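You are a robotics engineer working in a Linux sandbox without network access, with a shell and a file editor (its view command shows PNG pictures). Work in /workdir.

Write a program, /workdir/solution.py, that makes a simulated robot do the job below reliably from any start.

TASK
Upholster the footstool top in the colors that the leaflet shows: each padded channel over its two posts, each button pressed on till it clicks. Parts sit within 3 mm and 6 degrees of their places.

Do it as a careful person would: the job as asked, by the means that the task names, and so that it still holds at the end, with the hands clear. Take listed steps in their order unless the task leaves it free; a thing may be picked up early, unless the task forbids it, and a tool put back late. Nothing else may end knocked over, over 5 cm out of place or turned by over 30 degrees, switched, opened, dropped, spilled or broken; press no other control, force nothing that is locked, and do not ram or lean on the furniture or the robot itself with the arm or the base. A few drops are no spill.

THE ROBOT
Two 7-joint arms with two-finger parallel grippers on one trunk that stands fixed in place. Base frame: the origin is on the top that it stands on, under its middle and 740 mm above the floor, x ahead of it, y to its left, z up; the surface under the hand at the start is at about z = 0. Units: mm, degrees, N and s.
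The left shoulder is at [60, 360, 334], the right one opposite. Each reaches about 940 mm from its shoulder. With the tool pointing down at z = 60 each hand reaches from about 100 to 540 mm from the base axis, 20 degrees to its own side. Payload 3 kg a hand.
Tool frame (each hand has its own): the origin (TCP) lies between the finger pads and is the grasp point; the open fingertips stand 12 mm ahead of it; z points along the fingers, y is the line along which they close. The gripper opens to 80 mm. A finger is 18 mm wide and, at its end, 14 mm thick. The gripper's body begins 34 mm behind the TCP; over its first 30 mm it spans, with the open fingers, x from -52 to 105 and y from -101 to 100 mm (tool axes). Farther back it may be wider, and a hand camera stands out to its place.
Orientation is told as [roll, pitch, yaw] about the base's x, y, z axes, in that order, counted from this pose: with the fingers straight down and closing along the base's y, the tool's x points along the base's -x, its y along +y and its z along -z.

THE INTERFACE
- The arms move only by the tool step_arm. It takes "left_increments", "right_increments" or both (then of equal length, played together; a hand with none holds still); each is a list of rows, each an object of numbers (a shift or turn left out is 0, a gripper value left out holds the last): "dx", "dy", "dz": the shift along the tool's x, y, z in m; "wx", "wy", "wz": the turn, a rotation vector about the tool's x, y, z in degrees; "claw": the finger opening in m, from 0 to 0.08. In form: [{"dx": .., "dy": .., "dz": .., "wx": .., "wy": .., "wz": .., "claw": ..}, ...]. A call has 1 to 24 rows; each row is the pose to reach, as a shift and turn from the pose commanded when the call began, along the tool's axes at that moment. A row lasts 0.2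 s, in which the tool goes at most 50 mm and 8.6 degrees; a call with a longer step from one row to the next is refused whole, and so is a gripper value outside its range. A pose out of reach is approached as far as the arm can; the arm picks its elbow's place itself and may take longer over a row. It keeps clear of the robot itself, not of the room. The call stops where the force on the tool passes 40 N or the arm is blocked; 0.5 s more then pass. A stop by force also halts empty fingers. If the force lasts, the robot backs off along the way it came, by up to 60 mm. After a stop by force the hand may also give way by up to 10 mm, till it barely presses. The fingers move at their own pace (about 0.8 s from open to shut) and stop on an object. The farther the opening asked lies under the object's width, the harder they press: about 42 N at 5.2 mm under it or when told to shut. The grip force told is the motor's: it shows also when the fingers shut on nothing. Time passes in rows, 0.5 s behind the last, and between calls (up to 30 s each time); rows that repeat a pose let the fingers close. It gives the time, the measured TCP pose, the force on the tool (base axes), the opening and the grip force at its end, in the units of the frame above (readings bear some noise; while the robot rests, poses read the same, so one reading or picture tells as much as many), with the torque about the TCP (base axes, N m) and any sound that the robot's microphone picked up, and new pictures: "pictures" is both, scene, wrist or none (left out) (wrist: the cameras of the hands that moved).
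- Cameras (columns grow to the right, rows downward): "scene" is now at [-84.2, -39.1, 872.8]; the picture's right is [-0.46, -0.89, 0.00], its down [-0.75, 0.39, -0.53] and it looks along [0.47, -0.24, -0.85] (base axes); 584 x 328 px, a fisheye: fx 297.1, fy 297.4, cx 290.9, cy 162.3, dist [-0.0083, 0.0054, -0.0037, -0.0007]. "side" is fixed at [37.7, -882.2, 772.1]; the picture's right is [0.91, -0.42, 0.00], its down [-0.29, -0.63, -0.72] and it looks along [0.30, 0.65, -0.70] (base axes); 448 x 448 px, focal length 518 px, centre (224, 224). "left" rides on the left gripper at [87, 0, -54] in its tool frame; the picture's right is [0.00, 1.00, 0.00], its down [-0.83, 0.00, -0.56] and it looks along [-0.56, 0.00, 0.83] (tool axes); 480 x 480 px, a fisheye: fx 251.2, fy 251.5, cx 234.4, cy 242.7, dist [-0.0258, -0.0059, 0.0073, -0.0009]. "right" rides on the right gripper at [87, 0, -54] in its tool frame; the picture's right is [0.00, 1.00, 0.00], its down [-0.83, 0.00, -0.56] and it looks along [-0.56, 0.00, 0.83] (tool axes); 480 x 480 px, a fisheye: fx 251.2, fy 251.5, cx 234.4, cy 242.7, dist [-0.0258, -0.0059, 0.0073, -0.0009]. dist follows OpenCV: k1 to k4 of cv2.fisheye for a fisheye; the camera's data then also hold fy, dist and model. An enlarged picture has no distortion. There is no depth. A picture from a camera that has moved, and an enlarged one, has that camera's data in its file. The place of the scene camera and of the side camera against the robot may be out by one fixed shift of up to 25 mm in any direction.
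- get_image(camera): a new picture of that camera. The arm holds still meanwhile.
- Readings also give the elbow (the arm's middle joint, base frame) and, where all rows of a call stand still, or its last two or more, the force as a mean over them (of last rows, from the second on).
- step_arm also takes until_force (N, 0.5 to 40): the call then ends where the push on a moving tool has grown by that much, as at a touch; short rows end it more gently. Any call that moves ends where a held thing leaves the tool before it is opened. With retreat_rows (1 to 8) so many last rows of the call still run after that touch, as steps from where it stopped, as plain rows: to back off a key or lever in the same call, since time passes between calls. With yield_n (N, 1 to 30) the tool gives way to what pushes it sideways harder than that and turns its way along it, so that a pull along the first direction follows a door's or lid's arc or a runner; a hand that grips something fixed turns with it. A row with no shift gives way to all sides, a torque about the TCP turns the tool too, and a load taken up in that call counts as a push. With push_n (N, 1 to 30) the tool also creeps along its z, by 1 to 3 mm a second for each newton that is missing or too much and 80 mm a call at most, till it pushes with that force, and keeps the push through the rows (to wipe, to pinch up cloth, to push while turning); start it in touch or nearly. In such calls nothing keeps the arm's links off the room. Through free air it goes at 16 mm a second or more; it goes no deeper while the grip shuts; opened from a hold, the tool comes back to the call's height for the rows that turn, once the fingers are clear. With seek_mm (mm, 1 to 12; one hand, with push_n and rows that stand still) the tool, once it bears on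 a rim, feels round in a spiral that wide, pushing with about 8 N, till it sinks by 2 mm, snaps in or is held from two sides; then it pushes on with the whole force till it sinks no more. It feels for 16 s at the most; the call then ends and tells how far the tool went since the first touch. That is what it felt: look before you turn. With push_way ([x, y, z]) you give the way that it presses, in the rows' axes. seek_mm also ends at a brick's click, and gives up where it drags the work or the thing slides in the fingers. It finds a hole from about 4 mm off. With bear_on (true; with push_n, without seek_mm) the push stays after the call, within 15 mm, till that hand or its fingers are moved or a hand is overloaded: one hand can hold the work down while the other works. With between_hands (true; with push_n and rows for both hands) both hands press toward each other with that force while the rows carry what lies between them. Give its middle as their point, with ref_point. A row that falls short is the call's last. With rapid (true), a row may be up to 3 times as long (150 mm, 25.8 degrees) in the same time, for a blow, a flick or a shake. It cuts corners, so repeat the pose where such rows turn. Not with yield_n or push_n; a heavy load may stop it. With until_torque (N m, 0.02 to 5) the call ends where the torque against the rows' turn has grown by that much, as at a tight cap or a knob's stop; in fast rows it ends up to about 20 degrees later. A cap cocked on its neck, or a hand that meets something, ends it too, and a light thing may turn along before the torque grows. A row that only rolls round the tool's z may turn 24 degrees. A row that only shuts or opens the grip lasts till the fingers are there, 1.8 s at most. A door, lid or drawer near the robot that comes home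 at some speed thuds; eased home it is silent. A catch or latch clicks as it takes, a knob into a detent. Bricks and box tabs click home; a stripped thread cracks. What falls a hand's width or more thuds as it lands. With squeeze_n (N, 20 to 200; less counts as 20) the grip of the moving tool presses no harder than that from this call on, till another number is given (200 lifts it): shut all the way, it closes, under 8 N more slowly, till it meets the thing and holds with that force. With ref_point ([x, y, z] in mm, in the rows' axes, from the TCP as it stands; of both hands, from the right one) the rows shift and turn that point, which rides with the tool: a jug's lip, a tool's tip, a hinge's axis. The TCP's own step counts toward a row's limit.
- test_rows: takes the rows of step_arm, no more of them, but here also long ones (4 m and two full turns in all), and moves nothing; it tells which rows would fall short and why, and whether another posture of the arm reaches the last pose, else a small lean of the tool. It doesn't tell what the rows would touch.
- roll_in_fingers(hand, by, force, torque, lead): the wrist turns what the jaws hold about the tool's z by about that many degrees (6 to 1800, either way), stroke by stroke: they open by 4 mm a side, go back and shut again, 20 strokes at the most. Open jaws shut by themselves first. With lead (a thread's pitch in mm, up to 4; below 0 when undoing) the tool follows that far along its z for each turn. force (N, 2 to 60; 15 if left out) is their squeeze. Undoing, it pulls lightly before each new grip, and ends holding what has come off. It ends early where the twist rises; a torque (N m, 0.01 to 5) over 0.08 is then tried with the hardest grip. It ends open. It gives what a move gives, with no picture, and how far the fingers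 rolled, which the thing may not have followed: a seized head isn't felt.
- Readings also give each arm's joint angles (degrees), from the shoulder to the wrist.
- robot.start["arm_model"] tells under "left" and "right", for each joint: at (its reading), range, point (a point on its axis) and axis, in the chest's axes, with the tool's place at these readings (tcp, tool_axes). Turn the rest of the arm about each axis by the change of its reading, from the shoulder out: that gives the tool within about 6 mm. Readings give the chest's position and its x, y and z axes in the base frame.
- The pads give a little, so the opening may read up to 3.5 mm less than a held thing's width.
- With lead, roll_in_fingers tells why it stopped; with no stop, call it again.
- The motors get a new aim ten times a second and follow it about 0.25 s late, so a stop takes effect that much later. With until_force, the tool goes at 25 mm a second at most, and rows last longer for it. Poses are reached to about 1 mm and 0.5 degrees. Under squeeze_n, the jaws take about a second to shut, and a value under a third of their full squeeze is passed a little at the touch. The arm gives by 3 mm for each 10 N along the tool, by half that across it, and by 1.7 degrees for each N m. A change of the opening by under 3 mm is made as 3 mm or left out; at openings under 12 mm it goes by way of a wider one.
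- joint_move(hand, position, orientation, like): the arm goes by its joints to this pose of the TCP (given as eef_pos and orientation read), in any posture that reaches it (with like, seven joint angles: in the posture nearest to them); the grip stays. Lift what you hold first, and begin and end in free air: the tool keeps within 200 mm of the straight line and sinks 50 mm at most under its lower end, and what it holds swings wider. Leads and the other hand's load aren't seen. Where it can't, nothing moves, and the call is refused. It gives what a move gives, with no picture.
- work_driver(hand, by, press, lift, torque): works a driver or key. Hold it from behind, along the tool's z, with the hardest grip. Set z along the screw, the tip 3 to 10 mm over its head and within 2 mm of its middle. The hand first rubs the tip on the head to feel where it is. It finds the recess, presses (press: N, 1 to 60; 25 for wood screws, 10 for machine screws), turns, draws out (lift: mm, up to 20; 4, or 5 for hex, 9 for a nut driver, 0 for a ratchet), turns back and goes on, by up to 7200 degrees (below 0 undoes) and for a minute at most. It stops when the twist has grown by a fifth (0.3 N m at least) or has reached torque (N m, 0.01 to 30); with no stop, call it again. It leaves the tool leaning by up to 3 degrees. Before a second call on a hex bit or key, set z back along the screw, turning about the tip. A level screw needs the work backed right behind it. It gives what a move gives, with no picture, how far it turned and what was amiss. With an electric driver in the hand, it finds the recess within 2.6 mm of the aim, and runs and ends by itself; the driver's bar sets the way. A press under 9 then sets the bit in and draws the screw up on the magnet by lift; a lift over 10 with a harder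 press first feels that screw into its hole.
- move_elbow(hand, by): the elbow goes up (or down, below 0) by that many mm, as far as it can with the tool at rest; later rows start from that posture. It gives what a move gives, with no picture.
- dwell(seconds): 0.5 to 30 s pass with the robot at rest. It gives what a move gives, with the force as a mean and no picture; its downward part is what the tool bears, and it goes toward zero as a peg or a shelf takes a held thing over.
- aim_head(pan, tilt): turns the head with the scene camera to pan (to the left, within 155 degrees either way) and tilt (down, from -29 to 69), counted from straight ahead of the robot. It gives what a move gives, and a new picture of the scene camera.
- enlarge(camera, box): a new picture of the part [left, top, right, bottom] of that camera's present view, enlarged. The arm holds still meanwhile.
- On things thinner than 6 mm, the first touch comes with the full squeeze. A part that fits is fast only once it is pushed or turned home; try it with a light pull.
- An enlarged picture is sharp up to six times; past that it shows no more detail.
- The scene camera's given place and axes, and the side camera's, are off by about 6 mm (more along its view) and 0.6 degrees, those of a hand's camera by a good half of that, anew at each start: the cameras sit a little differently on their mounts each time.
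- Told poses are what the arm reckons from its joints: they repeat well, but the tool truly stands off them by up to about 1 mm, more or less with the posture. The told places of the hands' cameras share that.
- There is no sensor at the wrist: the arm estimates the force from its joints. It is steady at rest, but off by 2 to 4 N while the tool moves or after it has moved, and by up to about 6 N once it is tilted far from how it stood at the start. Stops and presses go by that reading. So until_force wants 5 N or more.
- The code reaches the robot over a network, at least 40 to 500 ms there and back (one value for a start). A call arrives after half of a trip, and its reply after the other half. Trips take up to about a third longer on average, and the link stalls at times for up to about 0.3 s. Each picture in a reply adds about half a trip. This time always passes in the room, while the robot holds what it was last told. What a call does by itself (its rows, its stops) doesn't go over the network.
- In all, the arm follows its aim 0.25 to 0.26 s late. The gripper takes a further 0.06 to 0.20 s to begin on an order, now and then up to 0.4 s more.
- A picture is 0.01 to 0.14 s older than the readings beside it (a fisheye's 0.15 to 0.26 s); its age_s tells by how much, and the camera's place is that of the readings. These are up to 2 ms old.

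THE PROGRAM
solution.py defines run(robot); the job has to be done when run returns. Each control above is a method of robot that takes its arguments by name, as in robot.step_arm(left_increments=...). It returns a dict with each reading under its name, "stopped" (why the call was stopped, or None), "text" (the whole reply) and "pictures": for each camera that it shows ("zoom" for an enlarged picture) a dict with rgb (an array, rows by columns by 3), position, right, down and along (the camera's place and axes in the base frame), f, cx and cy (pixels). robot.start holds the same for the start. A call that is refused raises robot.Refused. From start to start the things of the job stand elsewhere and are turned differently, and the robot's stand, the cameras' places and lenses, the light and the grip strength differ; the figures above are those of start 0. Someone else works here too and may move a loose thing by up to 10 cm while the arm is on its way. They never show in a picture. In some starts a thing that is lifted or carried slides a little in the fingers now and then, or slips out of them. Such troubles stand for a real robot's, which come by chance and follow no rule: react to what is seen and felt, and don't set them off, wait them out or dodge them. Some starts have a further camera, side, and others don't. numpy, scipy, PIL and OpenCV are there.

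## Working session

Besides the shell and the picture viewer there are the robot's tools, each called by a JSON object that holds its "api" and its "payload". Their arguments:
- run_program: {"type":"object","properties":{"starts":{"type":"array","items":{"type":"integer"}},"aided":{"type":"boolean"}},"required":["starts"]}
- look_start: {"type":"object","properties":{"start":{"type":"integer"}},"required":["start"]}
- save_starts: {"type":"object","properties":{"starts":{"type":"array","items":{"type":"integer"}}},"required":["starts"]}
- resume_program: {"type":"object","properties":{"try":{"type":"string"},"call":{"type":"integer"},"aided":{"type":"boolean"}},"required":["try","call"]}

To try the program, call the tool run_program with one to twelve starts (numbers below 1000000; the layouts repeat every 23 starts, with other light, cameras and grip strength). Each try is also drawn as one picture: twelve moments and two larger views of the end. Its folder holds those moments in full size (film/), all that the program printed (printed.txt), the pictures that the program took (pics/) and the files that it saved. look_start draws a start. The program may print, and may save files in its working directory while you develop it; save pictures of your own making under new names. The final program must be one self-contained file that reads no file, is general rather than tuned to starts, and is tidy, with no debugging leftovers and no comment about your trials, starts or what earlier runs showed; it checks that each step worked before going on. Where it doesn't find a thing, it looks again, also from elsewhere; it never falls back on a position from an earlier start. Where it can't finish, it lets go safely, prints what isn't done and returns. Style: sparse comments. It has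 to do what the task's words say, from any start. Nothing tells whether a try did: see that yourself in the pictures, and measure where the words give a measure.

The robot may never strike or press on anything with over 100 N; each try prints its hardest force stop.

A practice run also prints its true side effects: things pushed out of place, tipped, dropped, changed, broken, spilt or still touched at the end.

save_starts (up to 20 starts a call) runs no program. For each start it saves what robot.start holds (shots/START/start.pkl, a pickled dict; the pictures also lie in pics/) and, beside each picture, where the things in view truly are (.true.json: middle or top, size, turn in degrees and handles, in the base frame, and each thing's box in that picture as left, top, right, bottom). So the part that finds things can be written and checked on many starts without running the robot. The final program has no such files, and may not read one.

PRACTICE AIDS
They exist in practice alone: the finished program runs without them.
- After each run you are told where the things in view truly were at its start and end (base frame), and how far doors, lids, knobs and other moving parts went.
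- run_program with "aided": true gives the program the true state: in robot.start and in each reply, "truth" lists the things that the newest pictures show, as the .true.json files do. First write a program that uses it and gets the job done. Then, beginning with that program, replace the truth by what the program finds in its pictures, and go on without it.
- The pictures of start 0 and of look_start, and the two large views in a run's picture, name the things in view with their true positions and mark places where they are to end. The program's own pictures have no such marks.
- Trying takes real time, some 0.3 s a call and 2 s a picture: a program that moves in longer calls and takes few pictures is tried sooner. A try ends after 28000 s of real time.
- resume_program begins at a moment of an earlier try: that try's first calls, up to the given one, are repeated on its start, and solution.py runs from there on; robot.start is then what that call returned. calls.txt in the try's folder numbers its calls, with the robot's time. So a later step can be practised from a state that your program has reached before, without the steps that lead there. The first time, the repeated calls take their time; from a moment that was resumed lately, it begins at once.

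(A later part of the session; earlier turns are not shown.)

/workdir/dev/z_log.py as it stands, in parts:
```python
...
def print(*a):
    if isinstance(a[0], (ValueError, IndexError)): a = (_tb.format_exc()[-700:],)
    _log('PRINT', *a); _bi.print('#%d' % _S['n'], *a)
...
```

```bash
cd /workdir; sed -n 1,370p src/f_job.py
```

```text
class Pilot:
    """Moves the arms about, clear of what is on the bench."""

    def __init__(self, robot):
        self.rig, self.bench = Rig(robot), Bench()
        self.arms = self.rig.arms
        self.barred = []

    def space(self, arm, spot=None, opening=None, load=None, taking=None, placing=False):
        """With a spot, the other arm is taken to be parked for work there."""
        rig, bench, other = self.rig, self.bench, self.rig.other(arm)
        q = rig.angles(other) if spot is None else parking(other, spot, rig.angles(other))
        centres, radii = other.balls(q[None], other.riding(rig.width(other), other.held))
        blocks, work = bench.fixtures() + bench.loose(taking) + bench.unsure(), bench.work()
        if not placing:
            blocks, work = blocks + work, [taking.block()] if taking else []
        return Space(arm, blocks, (centres[0], radii), opening or rig.width(arm), load or arm.held, work)

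    def way(self, arm, goals, load, opening, limit=50, stretch=25, **purpose):
        goals = np.array([goal for goal in goals if not any(
            arm is who and apart(goal, T) < 30 and np.abs(goal - T)[:3, :3].max() < .2 for who, T in self.barred)])
        if len(goals):
            spot = goals[:, :3, 3].mean(0)
            way = self.space(arm, spot, opening, load, **purpose).way(goals, self.rig.angles(arm), limit, stretch)
            return way and replace(way, spot=spot)

    def leave(self, arm):
        """Back out to free air."""
        if arm.way_out:
            legs, arm.way_out = arm.way_out, arm.way_out[-1:]
            self.rig.move(arm, *legs, step=15, hold=0)
            arm.way_out = []

    def go(self, arm, q):
        self.leave(arm)
        if np.abs(self.rig.angles(arm) - q).max() < .02:
            return
        for ease in (0, 0, 4, 6):
            route = self.space(arm).route(self.rig.angles(arm), q, ease)
            if route and all(self.rig.follow(arm, node) for node in route):
                return
        raise NoRoute(f'the {arm.name} arm finds no clear route')

    def travel(self, arm, q, spot):
        """To the posture, for work at the spot; the other arm makes room first."""
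        rig, other = self.rig, self.rig.other(arm)
        self.leave(arm)
        wait = parking(other, spot, rig.angles(other))
        if np.abs(rig.angles(other) - wait).max() > .1:
            if self.space(other).free(wait[None]) < 0 or apart(rig.pose(arm), frame(other.points[0])) < 330:
                self.go(arm, PARKED[0])
            self.go(other, wait)
        self.go(arm, q)
        rig.call('dwell', seconds=.5)

    def enter(self, arm, way):
        try:
            self.travel(arm, way.q, way.spot)
            if not self.rig.reaches(arm, way.near, way.goal):
                raise NoRoute(f'the {arm.name} arm would fall short')
        except NoRoute:
            self.barred.append((arm, way.goal))
            raise

    def reach_any(self, options, spot):
        """Goes to the first (arm, posture) that has a route; gives that arm, or None."""
        for arm, q in options[:3]:
            with suppress(NoRoute):
                self.travel(arm, q, spot)
                return arm

    def visit(self, arm, poses):
        """Goes to one of the poses in free air, if it can."""
        postures = self.space(arm, poses[0][:3, 3]).postures(poses, self.rig.angles(arm), 12)[0]
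        return self.reach_any([(arm, q) for q in postures], poses[0][:3, 3])


class Observer(Pilot):
    """Finds things with the cameras on the hands."""
    OVERVIEWS = ((260, -40, 410), 22), ((300, 120, 410), -25), ((300, -200, 410), 20), ((380, 0, 410), 70)
    AROUND = np.r_[[(0, 0, 0)], ring(230, 0, 4)]

    def __init__(self, robot):
        super().__init__(robot)
        self.design, self.missed = None, []

    def look(self, arm):
        view = self.rig.view(arm)
        self.bench.note(view)
        return view

    def get_bearings(self):
        rig, bench, views = self.rig, self.bench, []
        for arm in self.arms:
            pose = rig.pose(arm)
            rig.move(arm, shifted(pose, (0, 0, max(0, 410 - pose[2, 3]))), step=35)
        views += [rig.view(arm) for arm in self.arms]
        for arm, (position, yaw) in itertools.product(self.arms, self.OVERVIEWS):
            if self.visit(arm, [tool(position, yaw, -5)]):
                views.append(rig.view(arm))
                leaflet, fit = find_leaflet(views[-1:])
                board, match = find_board(views[-1:])
                if fit > .75 and match > .6:
                    bench.leaflet, bench.board, bench.wall = leaflet, board, find_wall(views, leaflet)[0]
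                    break
        else:
            raise Trouble('the leaflet and the board are not both in sight')
        for arm in self.arms:
            views += self.calibrate(arm)
        views += self.read_leaflet()
        facing = [v for v in views if apply(inverse(face_of(bench.leaflet)), v.eye)[2] > 100]
        bench.leaflet = find_leaflet(facing, bench.leaflet)[0]
        bench.wall = find_wall(views, bench.leaflet)[0]
        for view in views:
            bench.note(view)

    def view_over(self, arm, height, turns, shift=0):
        """Takes a view from over the board, with the hand turned away from all earlier turns; or None."""
        yaws = [yaw for yaw in range(0, 360, 20) if all(abs((yaw - used + 180) % 360 - 180) > 35 for used in turns)]
        poses = [tool((*self.bench.board[:2, 3], height), yaw) @ frame((shift, 0, 0)) for yaw in yaws]
        if poses and self.visit(arm, poses):
            turns.append(yaw_of(self.rig.pose(arm)))
            return self.rig.view(arm)

    def calibrate(self, arm):
        """Finds how the hand's camera sits, from views of the posts at several heights and turns."""
        bench, views = self.bench, []
        for lift in (0, 25, 50):
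            turns = []
            views += [view for height, shift in ((260, 0), (135, -60), (135, 20), (90, 0), (135, -40), (190, -30))
                      if (view := self.view_over(arm, height + lift, turns, shift))]
            if len(views) < 4:
                continue
            board = find_board(views, (), find_board(views[-1:], (), bench.board, 120)[0], 10)[0]
            for reach in (12, 4):
                tips = [tip for view in views for tip in find_tips(view, board, bench.open_posts(), reach)[0]]
                board, errors = fit_board(tips, board, 5, arm) if len(tips) >= 15 else (board, [9])
            if np.percentile(errors, 80) < 1.3:
                bench.board = board
                return views
            arm.correction, views = frame(), []
        raise Trouble(f'the {arm.name} camera does not make out the posts')

    def refind_board(self):
        bench, turns = self.bench, []
        for height, arm in itertools.product((230, 300, 170), self.arms):
            view = self.view_over(arm, height, turns)
            if view:
                known = bench.board
                for guess in (known, find_board([view], bench.fitted(), known, 130)[0]):
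                    bench.board = guess
                    if bench.track([view], 12, 3) and bench.track([view], 4, 1):
                        bench.board_moved = False
                        return bench.note(view)
                bench.board = known
        raise Trouble('the board is not in sight')

    def read_leaflet(self):
        """Reads the colours from close by; gives the views."""
        bench, views = self.bench, []
        for x, y, z in ((100, -110, 240), (0, -120, 280), (140, -160, 300), (60, -200, 330), (150, -90, 220)):
            poses = [bench.leaflet @ tool((x, y, z), 90 + turn, -15) for turn in (0, -20, 20)]
            arm = next((arm for arm in self.arms[::-1] if self.visit(arm, poses)), None)
            if arm:
                views.append(self.rig.view(arm))
                self.design = read_design(views[-1], find_leaflet(views[-1:], bench.leaflet)[0])
                if self.design:
                    return views
        raise Trouble('the leaflet cannot be read')

    def vantage(self, spot, poses, worth):
        """Goes to that of the tool poses whose view is worth most; gives the arm, or None."""
        rig, options = self.rig, []
        for arm in self.arms:
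            space, now = self.space(arm, spot), rig.angles(arm)
            q, index = space.postures(poses[space.hand(poses, TRANSIT).min(-1) > 2], now, 3)
            for q in q[np.sort(np.unique(index, return_index=True)[1])][:40]:
                effort = 3 + is_parked(now) + space.effort(q[None], now)[0]
                options.append((worth(rig.preview(arm, q)) / effort, arm, q))
        options.sort(key=lambda option: -option[0])
        return self.reach_any([(arm, q) for value, arm, q in options if value > 0], spot)

    def scout(self):
        """Takes the look that promises most."""
        bench = self.bench
        for _ in range(4):
            worth = bench.wanted()
            cells, worth = bench.CELLS[worth > worth.max() / 100], worth[worth > worth.max() / 100]
            spots = cells[rng.choice(len(cells), 30, p=worth / worth.sum())]
            spot = max(spots, key=lambda spot: worth[np.linalg.norm(cells - spot, axis=1) < 200].sum())
            poses = np.array([tool(spot + (*rng.normal(0, 130, 2), rng.uniform(180, 330)), rng.uniform(0, 360),
                                   rng.normal(0, 10)) for _ in range(150)])
            arm = self.vantage(spot, poses, lambda view: worth @ bench.chances(view, cells))
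            bench.unseen[np.linalg.norm(bench.CELLS - spot, axis=1) < 150] *= .6
            if arm:
                return self.look(arm)
        raise Trouble('there is nowhere to look from')

    def locate(self, kind, colour):
        """The known parts of that sort, the surest first; looks around until there is one."""
        for looks in range(14):
            parts = sorted((p for p in self.bench.parts if (p.kind, p.colour) == (kind, colour)), key=lambda p: -p.score)
            if parts and parts[0].score > .3 - .03 * looks:
                return [p for p in parts if p.score > parts[0].score / 4]
            self.scout()
        self.bench.upset(Part(kind, colour, self.bench.board))
        raise Trouble(f'no {colour} {kind} is in sight')

    def survey(self, spot, radius, distance):
        """Up to three views of the ground within that radius of the spot, from different sides."""
        views, solids = [], self.bench.solids()

        def worth(view):
            ray = view.eye - spot
            new = min([np.linalg.norm(unit(ray) - unit(v.eye - spot)) for v in views] + [.8])
            shown = view.sees(spot + ring(radius, 8), solids).mean()
            return view.faces(spot) * shown * (new - .15) * min(1, distance / np.linalg.norm(ray)) ** 2

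        for _ in range(3):
            poses = []
            for side, steep, far in rng.uniform((0, 48, .95), (360, 70, 1.4), (160, 3)):
                pose = tool((0, 0, 0), side + 180 + rng.normal(0, 25), rng.normal(0, 12))
                eye = spot + apply(frame(yaw=side, pitch=-steep), (far * distance, 0, 0))
                poses.append(shifted(pose, eye - apply(pose, self.arms[0].mount[:3, 3])))
            arm = self.vantage(spot, np.array(poses), worth)
            if not arm:
                break
            views.append(self.rig.view(arm))
        return views

    def examine(self, part):
        """Finds how a stray part lies, looking further afield if need be; tells whether it was found."""
        bench, kind, passed = self.bench, part.kind, []

        def find(views, spot, reach):
            if len(views) < 2:
                return None, 0
            supports, fixtures = bench.work() + bench.loose(), MAST + FEET + bench.fixtures() + passed
            return find_fallen(views, kind, part.colour, spot, reach, supports, fixtures)

        for spot in (*part.pose[:2, 3], 42) + self.AROUND:
            views = self.survey(spot, 100, 250) if distances(bench.fixtures(), spot).min() > 0 else []
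            for _ in range(3):
                pose, score = find(views, spot, 160)
                if score < .27:
                    break
                middle = centred(kind, pose)[:3, 3]
                close = self.survey(middle, *((12, 140) if kind == 'button' else (70, 190)))
                exact, score = find((close + views)[:max(3, len(close))], middle, 24 if kind == 'button' else 40)
                if score > .4 - .02 * len(passed):
                    part.pose, part.score = exact, 1.
                    for view in views[-1:] + close[-1:]:
                        bench.note(view)
                    return True
                passed.append(Part(kind, part.colour, pose).block())
            if bench.accounted(kind, part.colour):
                break
        return False

    def sight(self, arm, part, reach):
        """Looks at the part from close by and corrects its pose."""
        bench, planned, view = self.bench, part.pose, self.look(arm)
        for guess in (planned, part.pose) if part in bench.parts else ():
            if part.kind == 'channel':
                pose = find_channel(view, guess, part.colour, reach, [(reach, reach, 4, reach / 2, .1)])
            else:
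                pose = find_button(view, guess, part.colour, grid(*[np.arange(-reach, reach, .4)] * 2).reshape(-1, 3))
            if pose is not None:
                turn = (yaw_of(pose) - yaw_of(planned) + 90) % 180 - 90 if part.kind == 'channel' else 0
                part.pose, part.score = frame((*pose[:2, 3], 0), yaw_of(planned) + turn), 2.5
                if abs(pose[2, 3]) < 2.2:
                    return
                bench.upset(part)
                raise Trouble(f'the {part} does not lie as it should')
        bench.lose(part)
        if any(apart(planned, pose) < 15 for pose in self.missed):
            bench.upset(part)
        self.missed.append(planned)
        raise Trouble(f'the {part} is not where it was')

    def check_load(self, arm, view, lifted=True):
        """Measures how the part sits in the fingers; once lifted, it may have slid down in them."""
        held, hand = arm.held, self.rig.pose(arm)
        pose = hand @ held.pose
        if held.kind == 'channel':
            spreads = [(.3, .7, .7, .3, 1), (.3, 2, 4, .3, 6)] if lifted else [(.3, 5, .2, .3, .1), (.3, 5, 3, .3, 4)]
            pose = find_channel(view, pose, held.colour, 8, spreads)
        else:
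            shifts = [grid(np.arange(-1, 1.1, .25), np.arange(-7, 7, .15))] + [
                grid(np.arange(-1, 1.1, .5), np.arange(-.6, .7, .3), -down) for down in np.arange(3, 11, .3) if lifted]
            shifts = np.concatenate([some.reshape(-1, 3) for some in shifts]) @ pose[:3, :3].T
            pose = find_button(view, pose, held.colour, shifts, hand[:3, 1])
        if pose is None:
            raise Trouble(f'the {held} has shifted in the fingers')
        held.pose = inverse(hand) @ pose


class Handler(Observer):
    """Takes parts up and puts them down."""

    def __init__(self, robot):
        super().__init__(robot)
        self.costs = {}

    def placing(self, arm, grip, seat):
        """The cost of bringing a part to its seat in that grip; None if it can't be done."""
        pose, load = self.bench.board @ seat, grip.load()
        key = arm.name, grip, tuple(np.round(pose[:2, 3] / 5)), len(self.barred)
        if key not in self.costs:
            way = self.way(arm, tool_goals(pose, load), load, grip.opening, placing=True)
            self.costs[key] = way and way.cost
        return self.costs[key]

    def takers(self, kind, seat):
        """For each arm that gets a part to the seat: the least cost, the arm and the grip; the cheapest first."""
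        found = []
        for arm in self.arms:
            best = 50, arm, None
            for grip in GRIPS[kind]:
                if grip.places and not grip.side and 2 * grip.penalty + .3 < min([best[0]] + [f[0] + 3 for f in found]):
                    cost = self.placing(arm, grip, seat)
                    if cost and cost + 2 * grip.penalty < best[0]:
                        best = cost + 2 * grip.penalty, arm, grip
            found.append(best)
        return sorted((f for f in found if f[2]), key=lambda f: f[0])

    def plan(self, part, seat, detour):
        """The cheapest way to take the part, and whether it can go straight on to its seat from that grip."""
        best, limit = None, 50
        for grip, arm in itertools.product(GRIPS[part.kind], self.arms):
            if grip.penalty + .3 > limit:
                break
            base, load = grip.penalty + .25 * is_parked(self.rig.angles(arm)), grip.load(swept=False)
            way = self.way(arm, tool_goals(part.pose, load), load, grip.opening, limit - base, taking=part)
            if way:
                onward = grip.places and self.placing(arm, replace(grip, side=0), seat)
                direct = bool(onward) and onward + grip.penalty < detour
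                cost = base + way.cost + 1.5 + (onward + grip.penalty - detour if direct else 0)
                if cost < limit:
                    best, limit = (arm, grip, way, direct), cost
        return best

    def approach(self, arm, way, opening):
        self.leave(arm)
        if abs(self.rig.width(arm) - opening) > 1.5:
            self.rig.jaws(arm, opening)
        self.enter(arm, way)

    def home_in(self, arm, part, way):
        """From the gate to just over the part, by sight; gives the corrected way."""
        planned = part.pose
        for reach in (14, 6):
            self.sight(arm, part, reach)
            near, goal = (part.pose @ inverse(planned) @ T for T in (way.near, way.goal))
            slack = self.space(arm, taking=part).hand(np.array([near, goal]), CLOSE).min()
            if slack < -1 or apart(goal, way.goal) > 25:
                raise Trouble(f'the {part} calls for another approach')
            arm.way_out = [way.gate]
            if reach > 6:
                self.rig.move(arm, near, step=12, hold=2)
        return replace(way, near=near, goal=goal)

    def descend(self, arm, part, way, short):
        arm.way_out = [way.near, way.gate]
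        self.rig.move(arm, way.near, way.goal, step=5, until_force=9)
        if np.linalg.norm((self.rig.pose(arm) - way.goal)[:3, 3]) > short:
            self.barred.append((arm, way.goal))
            raise Trouble(f'the hand does not get down to the {part}')
```

```bash
cd /workdir; sed -n 371,720p src/f_job.py
```

```text
    def grasp(self, arm, part, least, most):
        rig, opening = self.rig, self.rig.width(arm)
        rig.jaws(arm, 0)
        if not least < rig.width(arm) < most:
            rig.jaws(arm, opening)
            raise Trouble(f'the grip on the {part} is wrong')

    def pick(self, arm, part, grip, way):
        rig, width = self.rig, SIZE[part.kind][0]
        self.approach(arm, way, grip.opening)
        self.descend(arm, part, self.home_in(arm, part, way), 2.5)
        self.grasp(arm, part, width - 4.3, width + 1.7)
        self.bench.take(part)
        in_hand = inverse(rig.pose(arm)) @ part.pose
        arm.held = grip.load(part.colour)
        arm.held.pose[[0, 2], 3] = in_hand[[0, 2], 3]
        self.check_load(arm, rig.view(arm), lifted=False)
        self.leave(arm)

    def plan_nudge(self, part):
        """The arm, the way, the opening and the slide that bring the part to where there is most room for a grip."""
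        bench, options = self.bench, []
        others, loads = bench.solids() + bench.loose(part), [grip.load() for grip in GRIPS[part.kind][:12]]
        for arm, turn in itertools.product(self.arms, range(0, 360, 180 if part.kind == 'channel' else 4)):
            start = part.pose @ frame(yaw=turn)
            slide = SLIDE[part.kind] * start[:3, 1]
            track = [replace(part, pose=shifted(start, share * slide)).balls() for share in (0, .5, 1)]
            gaps = [(distances(others, balls[:, :3]).min(1) - balls[:, 3]).min() for balls in track]
            if min(gaps) < min(0, gaps[0] - 2):
                continue
            grips = np.array([tool_goals(shifted(start, slide), load)[::3 if part.kind == 'button' else 1] for load in loads])
            room = self.space(arm, start[:3, 3], OPENING[part.kind], taking=part).hand(grips, CLOSE)[..., :3].min(-1).max()
            for opening, pushes in PUSHES[part.kind].items():
                goals, space = start @ pushes, self.space(arm, start[:3, 3], opening, taking=part)
                costs = np.maximum(space.squeeze(goals), space.squeeze(shifted(goals, slide))) - min(room, 8) / 2
                options += [(costs[k], arm, goals[k], opening, slide) for k in np.argsort(costs)[:4] if costs[k] < 50]
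        for _, arm, goal, opening, slide in sorted(options, key=lambda option: option[0])[:60]:
            way = self.way(arm, [goal], None, opening, taking=part)
            if way:
                return arm, way, opening, slide

    def nudge(self, part):
        """Slides a part that no hand can grip along the mat, with one finger."""
        rig, plan = self.rig, self.plan_nudge(part)
        if not plan:
            self.barred.clear()
            self.scout()
            raise Trouble(f'no hand gets at the {part}')
        arm, way, opening, slide = plan
        self.approach(arm, way, opening)
        way = self.home_in(arm, part, way)
        self.descend(arm, part, way, 2.5)
        rig.move(arm, shifted(way.goal, slide), step=5, until_force=12)
        moved = (rig.pose(arm) - way.goal)[:3, 3] * (1, 1, 0)
        part.pose = shifted(part.pose, moved - 4 * unit(moved))
        arm.way_out = [shifted(T, moved - 4 * unit(moved)) for T in (way.goal, way.near)] + [way.gate]
        self.leave(arm)
        self.look(arm)

    def plan_rescue(self, part):
        """The arm, the way and the opening for taking a stray part so that it can be set down more upright."""
        goals, drawbacks, widths = holds(part)
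        loads = [Part(part.kind, part.colour, inverse(goal) @ part.pose) for goal in goals]
        riding = self.arms[0].riding(OPENING[part.kind])
        drawbacks, options = drawbacks + [uprighting(load, riding)[0].min() for load in loads], []
        for arm, opening in itertools.product(self.arms, (76, 66, 48) if part.kind == 'channel' else (40, 33)):
            costs = drawbacks + ramp(opening - widths, 14, 6) + .25 * is_parked(self.rig.angles(arm))
            tight = self.space(arm, part.pose[:3, 3], opening, taking=part).squeeze(goals)
            options += [(costs[k] + tight[k], costs[k], k, arm, opening)
                        for k in np.flatnonzero(np.isfinite(tight) & (opening - widths > 6))]
        best, limit, tried = None, 60, set()
        for least, cost, k, arm, opening in sorted(options, key=lambda option: option[0]):
            key = arm.name, *np.round(goals[k][:3, :3].ravel(), 2), *np.round(goals[k][:2, 3] / 20)
            if least + .3 < limit and key not in tried and len(tried) < (60 if best else 400):
                tried.add(key)
                way = self.way(arm, goals[k:k + 1], loads[k], opening, limit - cost, 45, taking=part)
                if way:
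                    best, limit = (arm, way, opening), cost + way.cost
        return best

    def rescue(self, part):
        """Takes a stray part up and lays it on the mat, as nearly upright as one move gets it."""
        rig, bench = self.rig, self.bench
        plan = self.plan_rescue(part)
        if not plan:
            self.barred.clear()
            bench.upset(part)
            raise Trouble(f'no hand gets at the {part}')
        arm, way, opening = plan
        self.approach(arm, way, opening)
        bench.upset(part)
        self.descend(arm, part, way, 3.5)
        self.grasp(arm, part, *((26, 62) if part.kind == 'channel' else (21, 29)))
        bench.strays.remove(part)
        part.pose, arm.held = inverse(rig.pose(arm)) @ part.pose, part
        part.pose[1, 3] -= centred(part.kind, part.pose)[1, 3]
        rig.move(arm, way.near, step=6, hold=0, until_force=22)
        if np.linalg.norm((rig.pose(arm) - way.near)[:3, 3]) > 8:
            self.barred.append((arm, way.goal))
            bench.upset(self.release(arm))
            raise Trouble(f'the {part} is caught')
        bench.upset(self.set_down(arm))

    def release(self, arm):
        part = self.rig.unhand(arm)
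        self.rig.jaws(arm, self.rig.width(arm) + 9)
        return part

    def landing(self, arm, takers):
        """The best way to lay the held part on the mat, and its pose there; with takers, for one of them."""
        held, opening = arm.held, self.rig.width(arm) + 9
        spots = self.bench.free_spots(held.kind, self.rig.pose(arm)[:3, 3])
        best, limit = None, 50
        for extra, tipped in [(0, frame())] if takers else releases(held, arm.riding(opening)):
            for rank, spot in enumerate(spots):
                cost = extra + rank / 6
                if cost + 1 > limit:
                    break
                way = self.way(arm, tool_goals(spot, held, tipped), held, opening, limit - cost, 25 if takers else 45)
                if way and takers:
                    cost += min((least - takers[0][0] + onward.cost for least, taker, grip in takers if (
                        onward := self.way(taker, tool_goals(spot, grip.load()), grip.load(), grip.opening))), default=99)
                if way and cost + way.cost < limit:
                    best, limit = (way, spot), cost + way.cost
        return best

    def set_down(self, arm, takers=()):
        """Lays the held part on the mat, and gives it."""
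        rig = self.rig
        for _ in range(4):
            landing = self.landing(arm, takers)
            if not landing:
                self.scout()
                continue
            way, spot = landing
            self.enter(arm, way)
            self.look(arm)
            if distances(self.bench.work() + self.bench.loose(), replace(arm.held, pose=spot).balls()[:, :3]).min() > 22:
                arm.way_out = [way.near, way.gate]
                above = way.near if takers else shifted(way.goal, (0, 0, 20))
                rig.move(arm, way.near, above, step=12, hold=0)
                rig.move(arm, shifted(way.goal, (0, 0, -1)), step=3, until_force=7)
                part = self.release(arm)
                part.pose = levelled(part.pose) if takers else spot
                self.leave(arm)
                return part
        raise Trouble(f'there is no room to lay the {arm.held} down')

    def fetch(self, kind, colour, seat):
        """Takes such a part in a grip that suits the seat; gives the arm."""
        for detour in (2.5, 6, 50, 50):
            parts, takers = self.locate(kind, colour), self.takers(kind, seat)
            if not takers:
                self.barred.clear()
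                raise Trouble(f'no hand gets the {colour} {kind} to its place')
            for part in parts:
                if plan := self.plan(part, seat, takers[0][0] + detour):
                    break
            else:
                self.nudge(parts[0])
                continue
            arm, grip, way, direct = plan
            self.pick(arm, part, grip, way)
            if direct:
                return arm
            self.bench.parts.append(self.set_down(arm, takers))
        raise Trouble(f'no grip on the {colour} {kind} suits its place')

    def line_up(self, arm, seat, height):
        """Brings the held part over the seat, by sight; gives the tool's pose for the seat."""
        rig, bench, views = self.rig, self.bench, []
        for _ in range(5):
            views.append(rig.view(arm))
            self.check_load(arm, views[-1])
            bench.board_moved = not bench.track(views[-2:])
            if bench.board_moved and len(views) > 1:
                raise Trouble('the posts are not where they were')
            aim = bench.board @ seat @ inverse(arm.held.pose)
            hover = shifted(aim, (0, 0, height - seat[2, 3]))
            if np.linalg.norm((hover - rig.pose(arm))[:3, 3]) < 2.5 and not bench.board_moved:
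                return aim
            if self.space(arm, placing=True).hand(np.array([hover, aim]), CLOSE).min() < -2:
                raise Trouble('the board calls for another approach')
            arm.way_out = [shifted(aim, (0, 0, 70))]
            rig.move(arm, hover, step=12, hold=2)
        raise Trouble(f'the {arm.held} does not settle over its place')

    def lower(self, arm, aim, enough):
        """Lowers the held part till it bears on something; gives the height of its underside."""
        rig, last = self.rig, np.inf
        for force in (7, 9, 12, 15):
            now = rig.pose(arm)
            start = shifted(aim, (0, 0, now[2, 3] - aim[2, 3])) if force == 7 else now
            rig.move(arm, start, shifted(start, (0, 0, aim[2, 3] - 1 - start[2, 3])), step=3, until_force=force)
            height = (rig.pose(arm) @ arm.held.pose)[2, 3]
            if height < enough or height > last - .4:
                break
            last = height
        return height

    def thread(self, arm, seat):
        """Lowers the held part onto its posts and lets go; gives it."""
        rig, bench, held = self.rig, self.bench, arm.held
        way = self.way(arm, tool_goals(bench.board @ seat, held), held, OPENING[held.kind], placing=True)
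        if not way:
            raise Trouble(f'the {held} cannot be brought to its place in this grip')
        self.enter(arm, way)
        seat = seat @ frame(yaw=yaw_of(inverse(bench.board) @ way.goal @ held.pose))
        height, threaded = (TIP_Z + 8, 38) if held.kind == 'channel' else (TIP_Z + 24, 46.5)
        tried = []
        for step in FEELS:
            offset = min(tried, key=lambda entry: entry[0])[1] + step if tried else step
            if any(np.linalg.norm(offset - old) < .5 for _, old in tried):
                continue
            aim = self.line_up(arm, seat, height)
            aim = shifted(aim, (aim @ held.pose)[:3, :2] @ offset)
            arm.way_out = [shifted(aim, (0, 0, 70))]
            rig.move(arm, shifted(aim, (0, 0, TIP_Z + 6 - seat[2, 3])), step=8, hold=0)
            reached = self.lower(arm, aim, threaded)
            if reached < threaded:
                return bench.upset(self.release(arm))
            tried.append((reached + .3 * np.linalg.norm(offset), offset))
            rig.move(arm, shifted(aim, (0, 0, height - seat[2, 3])), step=10, hold=2)
        raise Trouble(f'the {held} does not go on')

    def press(self, arm, top, force):
        """Presses on the point with shut fingers; gives the height at which they stopped."""
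        rig = self.rig
        lowest = np.array([(x, 0, FINGERTIP) for x in (-9, 9)])
        goal = rig.pose(arm)
        goal[:3, 3] = top - (0, 0, apply(goal, lowest)[:, 2].min() - goal[2, 3])
        rig.move(arm, shifted(rig.pose(arm), (0, 0, goal[2, 3] + 10 - rig.pose(arm)[2, 3])), step=10, hold=0)
        if rig.width(arm) > 3:
            rig.jaws(arm, 0)
        arm.way_out = [shifted(goal, (0, 0, 50))]
        rig.move(arm, shifted(goal, (0, 0, 6)), step=10, hold=0)
        rig.move(arm, shifted(goal, (0, 0, -4 - force / 3)), step=1.5, hold=0, until_force=force)
        return apply(rig.pose(arm), lowest)[:, 2].min()


class Job(Handler):
    PATIENCE = 5400  # seconds, after which no further step is begun

    def lay_channel(self, slot):
        bench, colour = self.bench, self.design['channel'][slot]
        seat = bench.seat('channel', slot)
        arm = self.fetch('channel', colour, seat)
        part = self.thread(arm, seat)
        self.leave(arm)
        view = self.rig.view(arm)
        bench.confirm(part, slot)
        bench.note(view)
        bench.board_moved = not bench.track([view])
        if find_tips(view, levelled(bench.board), {2 * slot: True, 2 * slot + 1: True}, 5)[1]:
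            bench.channels[slot] = None
            raise Trouble(f'the posts do not show in the {bench.upset(part)}')

    def fit_button(self, post):
        rig, bench, seat = self.rig, self.bench, self.bench.seat('button', post)
        arm = self.fetch('button', self.design['button'][post], seat)
        rig.clicked = False
        part = self.thread(arm, seat)
        top = apply(bench.board @ seat, (0, 0, SIZE['button'][2]))
        for force in (12, 20, 30):
            height = self.press(arm, top, force)
            if rig.clicked or force == 30 and abs(height - top[2]) < 1.2:
                rig.clicked = False
                bench.confirm(part, post)
                return self.leave(arm)
        raise Trouble(f'the {part} does not click')

    def settle(self, part):
        """A stray part is no longer one if it lies upright on the mat or is home on its posts."""
        bench = self.bench
        for number, colour in enumerate(self.design[part.kind]):
            there = colour == part.colour and part.distance(bench.board @ bench.seat(part.kind, number)) < 6
            if there and (part.kind == 'channel' or self.rig.clicked):
                return bench.confirm(part, number)
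        if part.distance(levelled(part.pose)) < 5.5:
            part.pose, part.score = levelled(part.pose), 2.
            bench.strays.remove(part)
            bench.parts.append(part)

    def let_go(self):
        for arm in self.arms:
            self.leave(arm)
            if arm.held:
                self.bench.upset(self.set_down(arm))

    def recover(self):
        """Empties the hands, and gets every stray part upright onto the mat."""
        bench = self.bench
        self.costs = {}
        self.let_go()
        while bench.strays:
            part = min(bench.strays, key=lambda p: p.score)
            if part.score and part.rescues >= 8:
                raise Trouble(f'the {part} cannot be set upright')
            if part.score:
                part.rescues += 1
                self.rescue(part)
            elif self.examine(part):
                self.settle(part)
            else:
                bench.strays.remove(part)
                bench.suspect(part.pose[:3, 3])
        if bench.board_moved:
            self.refind_board()

    def persist(self, step, tries):
        for _ in range(tries):
            try:
                return step()
            except Slipped as slip:
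                print(slip)
                self.bench.upset(slip.part)
            except (Trouble, self.rig.robot.Refused, ValueError, IndexError) as trouble:
                print(trouble)

    def fit(self, kind, number):
        if self.rig.state['time'] > self.PATIENCE:
            return
        self.recover()
        if not self.bench.places(kind)[number]:
            (self.lay_channel if kind == 'channel' else self.fit_button)(number)

    def undone(self):
        return [(kind, number) for kind in SIZE for number, colour in enumerate(self.bench.places(kind)) if not colour]

    def withdraw(self):
        self.let_go()
        for arm in self.arms:
            self.go(arm, PARKED[0])

    def work(self):
        self.persist(self.get_bearings, 3)
        for tries in (6, 6, 6) if self.design else ():
            for kind, number in self.undone():
                if kind == 'channel' or all(self.bench.channels):
                    self.persist(lambda: self.fit(kind, number), tries)
        self.persist(self.withdraw, 4)


def run(robot):
    job = Job(robot)
    job.work()
    undone = [f'{kind} {number + 1}' for kind, number in job.undone()]
    print('Not done: ' + ', '.join(undone) if undone else 'The footstool top is upholstered.')
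```

```bash
cd /workdir; cp -r src src_bak3; grep -n "\.force(\|levels" src/*.py; awk 'length>122{print FILENAME":"FNR": "length}' src/*.py; python3 -m pyflakes --version 2>&1 | head -1
python3 - <<'E'
import re,ast,glob
src=''.join(open(f).read() for f in sorted(glob.glob('src/[a-y]_*.py')))
t=ast.parse(src)
names=set()
for n in ast.walk(t):
    if isinstance(n,(ast.FunctionDef,ast.ClassDef)): names.add(n.name)
for n in t.body:
    if isinstance(n,ast.Assign):
        for x in ast.walk(n.targets[0]):
            if isinstance(x,ast.Name): names.add(x.id)
    if isinstance(n,(ast.Import,ast.ImportFrom)):
        for a in n.names: names.add(a.asname or a.name)
for k in sorted(names):
    if len(re.findall(r'\b'+k+r'\b',src))<2: print('unused',k)
E
```

```text
src/c_find.py:288:def find_parts(view, blocks, levels=lambda spot: (0.,)):
src/c_find.py:289:    """The channels and buttons that lie in full view; levels gives the heights a thing may rest at there."""
src/c_find.py:301:            fits = [(*fit_blob(view, pixels, kind, z), kind) for kind in SIZE for z in levels(spot)]
src/c_stray.py:80:    step, levels = (3, (9, 23, 37, 54)) if kind == 'button' else (9, (18, 32, 46, 60, 74))
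src/c_stray.py:82:    spots = np.concatenate([grid(ticks + spot[0], ticks + spot[1], z) for z in levels])
src/a_space.py:127: 132
src/c_find.py:29: 126
src/c_find.py:31: 133
src/c_find.py:212: 127
src/c_stray.py:16: 124
src/c_stray.py:157: 125
src/c_stray.py:169: 126
src/e_bench.py:40: 129
src/f_job.py:402: 126
src/f_job.py:403: 123
python3.13: No module named pyflakes
unused __str__
unused run
```

```bash
cd /workdir; cat dev/sub.py; sed -n 120,130p src/a_space.py; sed -n 25,34p src/c_find.py; sed -n 208,214p src/c_find.py; sed -n 14,18p src/c_stray.py; sed -n 155,170p src/c_stray.py; sed -n 38,41p src/e_bench.py; sed -n 400,404p src/f_job.py; cat dev/z_log.py | head -60
```

```text
def sub(f,a,b,n=1):
    f='/workdir/'+f; s=open(f).read(); assert a in s,(f,a); open(f,'w').write(s.replace(a,b) if n==0 else s.replace(a,b,n))
def cut(f,a,b,new):
    """replace from a up to (not including) b"""
    f='/workdir/'+f; s=open(f).read(); i=s.index(a); j=len(s) if b is None else s.index(b,i+1); open(f,'w').write(s[:i]+new+s[j:])
        arm, ends = self.arm, np.array([start, end])
        at_ends, spots = self.whole(ends, TRANSIT), arm.forward(ends)[:, :3, 3]

        def allowed(a, b, count):
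            """Checks so many postures on each line; the margins shrink near an end that is itself tight."""
            q = np.linspace(a, b, count + 1, axis=1)[:, 1:].reshape(-1, 7)
            away = np.maximum(0, np.linalg.norm(arm.forward(q)[:, None, :3, 3] - spots, axis=-1) - 30)
            least = np.minimum((2 - ease, 2 - ease, 2 - ease / 4, 2), (at_ends - 1.5 + away[..., None] * (.05, .1, .03, .5)).min(1))
            return (self.whole(q, TRANSIT) >= least).all(1).reshape(-1, count)

        def clear(a, b):
    origin = frame() if origin is None else origin
    weight = sum(len(points) * w for _, terms in sights for _, points, w in terms) / len(sights) + 1e-9

    def fit(local, blur):
        maps = cache(lambda view, name: cv2.GaussianBlur(np.dstack([view.like(name) * view.clear, view.clear]), (0, 0), blur))
        poses = np.c_[apply(origin, local * [1, 1, 0])[:, :2], local[:, 2] + yaw_of(origin)]
        total, seen = sum(np.hstack([agreement(view, terms, chunk, maps) for chunk in np.array_split(poses, 1 + len(poses) // 8000)])
                          for view, terms in sights)
        return total / np.maximum(seen, least * weight)

    else:
        shaft, window = post(14, 43, 4) & ~pin, post(35, TIP_Z, 6.5)
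        regions = [end, pin, shaft, post(32, 43, 4) & ~pin]
        logs = view.sample(view.logs, tip + patch(17 + reach))
        scores = (correlate(logs[..., 2] - .6 * logs[..., 0], pin + .3 * end + shaft, window) + fit((0, 0), reach, window)) / 2
    rough, score = peak(scores, PATCH_STEP)
    return rough + peak(fit(rough, 1, post(47, TIP_Z, 5)), PATCH_STEP)[0], score
        'button': HULL['button'][::7]}
# Points on the covered faces, and their outward normals.
FACES = {'channel': [(grid((-14, 14), np.linspace(-70, 70, 6), z).reshape(-1, 3), (0, 0, n)) for z, n in ((31, 1), (0, -1))]
         + [(grid([27 * n], np.linspace(-66, 66, 7), 15).reshape(-1, 3), (n, 0, 0)) for n in (-1, 1)],
         'button': [(np.r_[ring(7, 14), ring(2, 14, 6)], (0, 0, 1)), (ring(13, 7, 1), ring(1, 0, 1))]}
             for turn, roll, lean, shift, depth in choices]
    _, roll, lean, shift, depth = choices.T
    off_centre = np.abs(shift) / 50 + (10 - depth) / 7 if kind == 'channel' else np.abs(shift) / 6 + (1 - depth / 8) ** 2 * 2
    return np.array(poses), np.abs(roll) / 25 + np.abs(lean) / 40 + off_centre, depth


def holds(part):
    """Poses of the tool for taking a part that lies anyhow; their drawbacks, and the part's width between the jaws."""
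    poses, drawbacks, depth = hold_choices(part.kind)
    middle, hull = centred(part.kind, part.pose), HULL[part.kind] @ part.pose[:3, :3].T
    slope = math.degrees(math.asin(np.clip(middle[2, 1], -1, 1))) * (part.kind == 'channel')
    goals = frame(middle[:3, 3], yaw_of(middle), 0, slope) @ poses
    across = np.abs(goals[:, :3, 1] @ middle[:3, :3])
    askew = np.degrees(np.arcsin(np.minimum(1, across[:, 2] if part.kind == 'button' else across[:, ::2].min(1))))
    fair = (askew < (28 if part.kind == 'button' else 46)) & (depth < middle[2, 3] - part.pose[2, 3] - hull[:, 2].min() - 2.3)
    widths = np.ptp(goals[:, :3, 1] @ hull.T, axis=1)
        layers = {'channel': (((0, 0, 11), (55, 171, 26), 10), ((0, 0, 16), (46, 160, 33), 10)),
                  'button': (((0, 0, 7), (28, 28, 16), 13),)}
        return board_blocks(self.board) + [block(self.board @ p.pose, *shape) for p in self.fitted() for shape in layers[p.kind]]

            if min(gaps) < min(0, gaps[0] - 2):
                continue
            grips = np.array([tool_goals(shifted(start, slide), load)[::3 if part.kind == 'button' else 1] for load in loads])
            room = self.space(arm, start[:3, 3], OPENING[part.kind], taking=part).hand(grips, CLOSE)[..., :3].min(-1).max()
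            for opening, pushes in PUSHES[part.kind].items():


# ---- development log ----
import pickle as _pk, time as _tm, traceback as _tb, builtins as _bi
_L, _T, _S = [], [], {'stack': [], 'rig': None, 'n': 0, 'job': None}
_T0 = _tm.time()
def _f(x):
    if isinstance(x, np.ndarray) and x.ndim > 2: return '...'
    if isinstance(x, np.ndarray) and x.shape == (4, 4): return '(%.1f %.1f %.1f y%.1f t%.1f)' % (*x[:3, 3], yaw_of(x), math.degrees(math.acos(min(1, abs(x[2, 2])))))
    if isinstance(x, np.ndarray): return str(np.round(x, 1).tolist())
    if isinstance(x, Arm): return x.name
    if isinstance(x, Part): return str(x) + _f(x.pose) + '%.2f' % x.score
    if isinstance(x, Way): return 'way%.1f' % x.cost + _f(x.goal) + _f(x.gate[:3, 3] - x.near[:3, 3]) + _f(np.degrees(x.q).round())
    if isinstance(x, Grip): return 'grip%d/%d/%d' % (x.lean, x.shift, x.side)
    if isinstance(x, View): return 'v%d' % getattr(x, 'n', -1)
    if isinstance(x, (tuple, list)): return '[' + ' '.join(_f(y) for y in x[:8]) + ']'
    if isinstance(x, dict): return str(list(x))
    if isinstance(x, (float, np.floating)): return '%.2f' % x
    return str(x)
def _log(*a): _T.append('%4d %6.1f %s%s' % (_S['n'], _S['rig'].state['time'] if _S['rig'] else 0, ' ' * len(_S['stack']), ' '.join(map(str, a))))
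def print(*a):
    if isinstance(a[0], (ValueError, IndexError)): a = (_tb.format_exc()[-700:],)
    _log('PRINT', *a); _bi.print('#%d' % _S['n'], *a)
def _wrap(cls, name, after=None, quiet=False):
    g = getattr(cls, name)
    def w(self, *a, **k):
        if not quiet: _log(name, *map(_f, a))
        _S['stack'].append(name)
        try: r = g(self, *a, **k)
        finally: _S['stack'].pop()
        if after: _log(name, '->', after(self, a, r))
        return r
    setattr(cls, name, w)
for _n in ('pick', 'set_down', 'thread', 'scout', 'lay_channel', 'fit_button', 'enter', 'withdraw', 'refind_board', 'rescue', 'nudge', 'survey'):
    if hasattr(Job, _n): _wrap(Job, _n)
_wrap(Job, 'calibrate', lambda s, a, r: _f(a[0].correction) + _f(s.bench.board), True)
_wrap(Job, 'get_bearings', lambda s, a, r: _f([s.bench.leaflet, s.bench.wall, s.bench.board]) + str(s.design) + ' '.join(map(_f, s.bench.parts)), True)
_wrap(Job, 'sight', lambda s, a, r: _f(a[1]), True)
_wrap(Job, 'check_load', lambda s, a, r: _f(a[0].held), True)
_wrap(Bench, 'track', lambda s, a, r: _f(r) + _f(s.board), True)
_wrap(Job, 'press', lambda s, a, r: _f(a[2]) + ' ' + _f(r), True)
_wrap(Job, 'lower', lambda s, a, r: _f(s.rig.pose(a[0]) @ a[0].held.pose), True)
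_wrap(Job, 'examine', lambda s, a, r: _f(r) + _f(a[0]) + ' up%.2f ' % a[0].pose[2, 2] + _near(s, a[0]))
_wrap(Job, 'plan_nudge', lambda s, a, r: _f(r), True)
_wrap(Job, 'plan_rescue', lambda s, a, r: _f(r), True)
def _near(s, p):
    c = centred(p.kind, p.pose)[:3, 3]; ts = [t for t in s.rig.state.get('truth') or [] if p.kind in t['name']]
    t = min(ts, key=lambda t: np.linalg.norm(t['centre'] - c)) if ts else None
    return 'err %s true tilt %s' % (_f(c - t['centre']), t['tilt']) if t else ''
_ff = find_fallen
def find_fallen(views, kind, colour, spot, reach, supports, fixtures):
    P, s = _ff(views, kind, colour, spot, reach, supports, fixtures)
    _log('find_fallen', _f(views), kind, colour, _f(spot), reach, '->', P is not None and _f(centred(kind, P)) + ' up%.2f' % P[2, 2], _f(s))
    _L[views[0].n].setdefault('finds', []).append(dict(ids=[v.n for v in views], kind=kind, colour=colour, spot=spot, reach=reach, supports=supports, fixtures=fixtures, pose=P, score=s))
    return P, s
_wrap(Job, 'release', lambda s, a, r: _f(r), True)
_call, _view = Rig.call, Rig.view
def _c(self, control, **k):
    _S['rig'] = self; _S['n'] += 1
    if _S['n'] > 2600 or _tm.time() - _T0 > 4500: raise SystemError('watchdog')
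```

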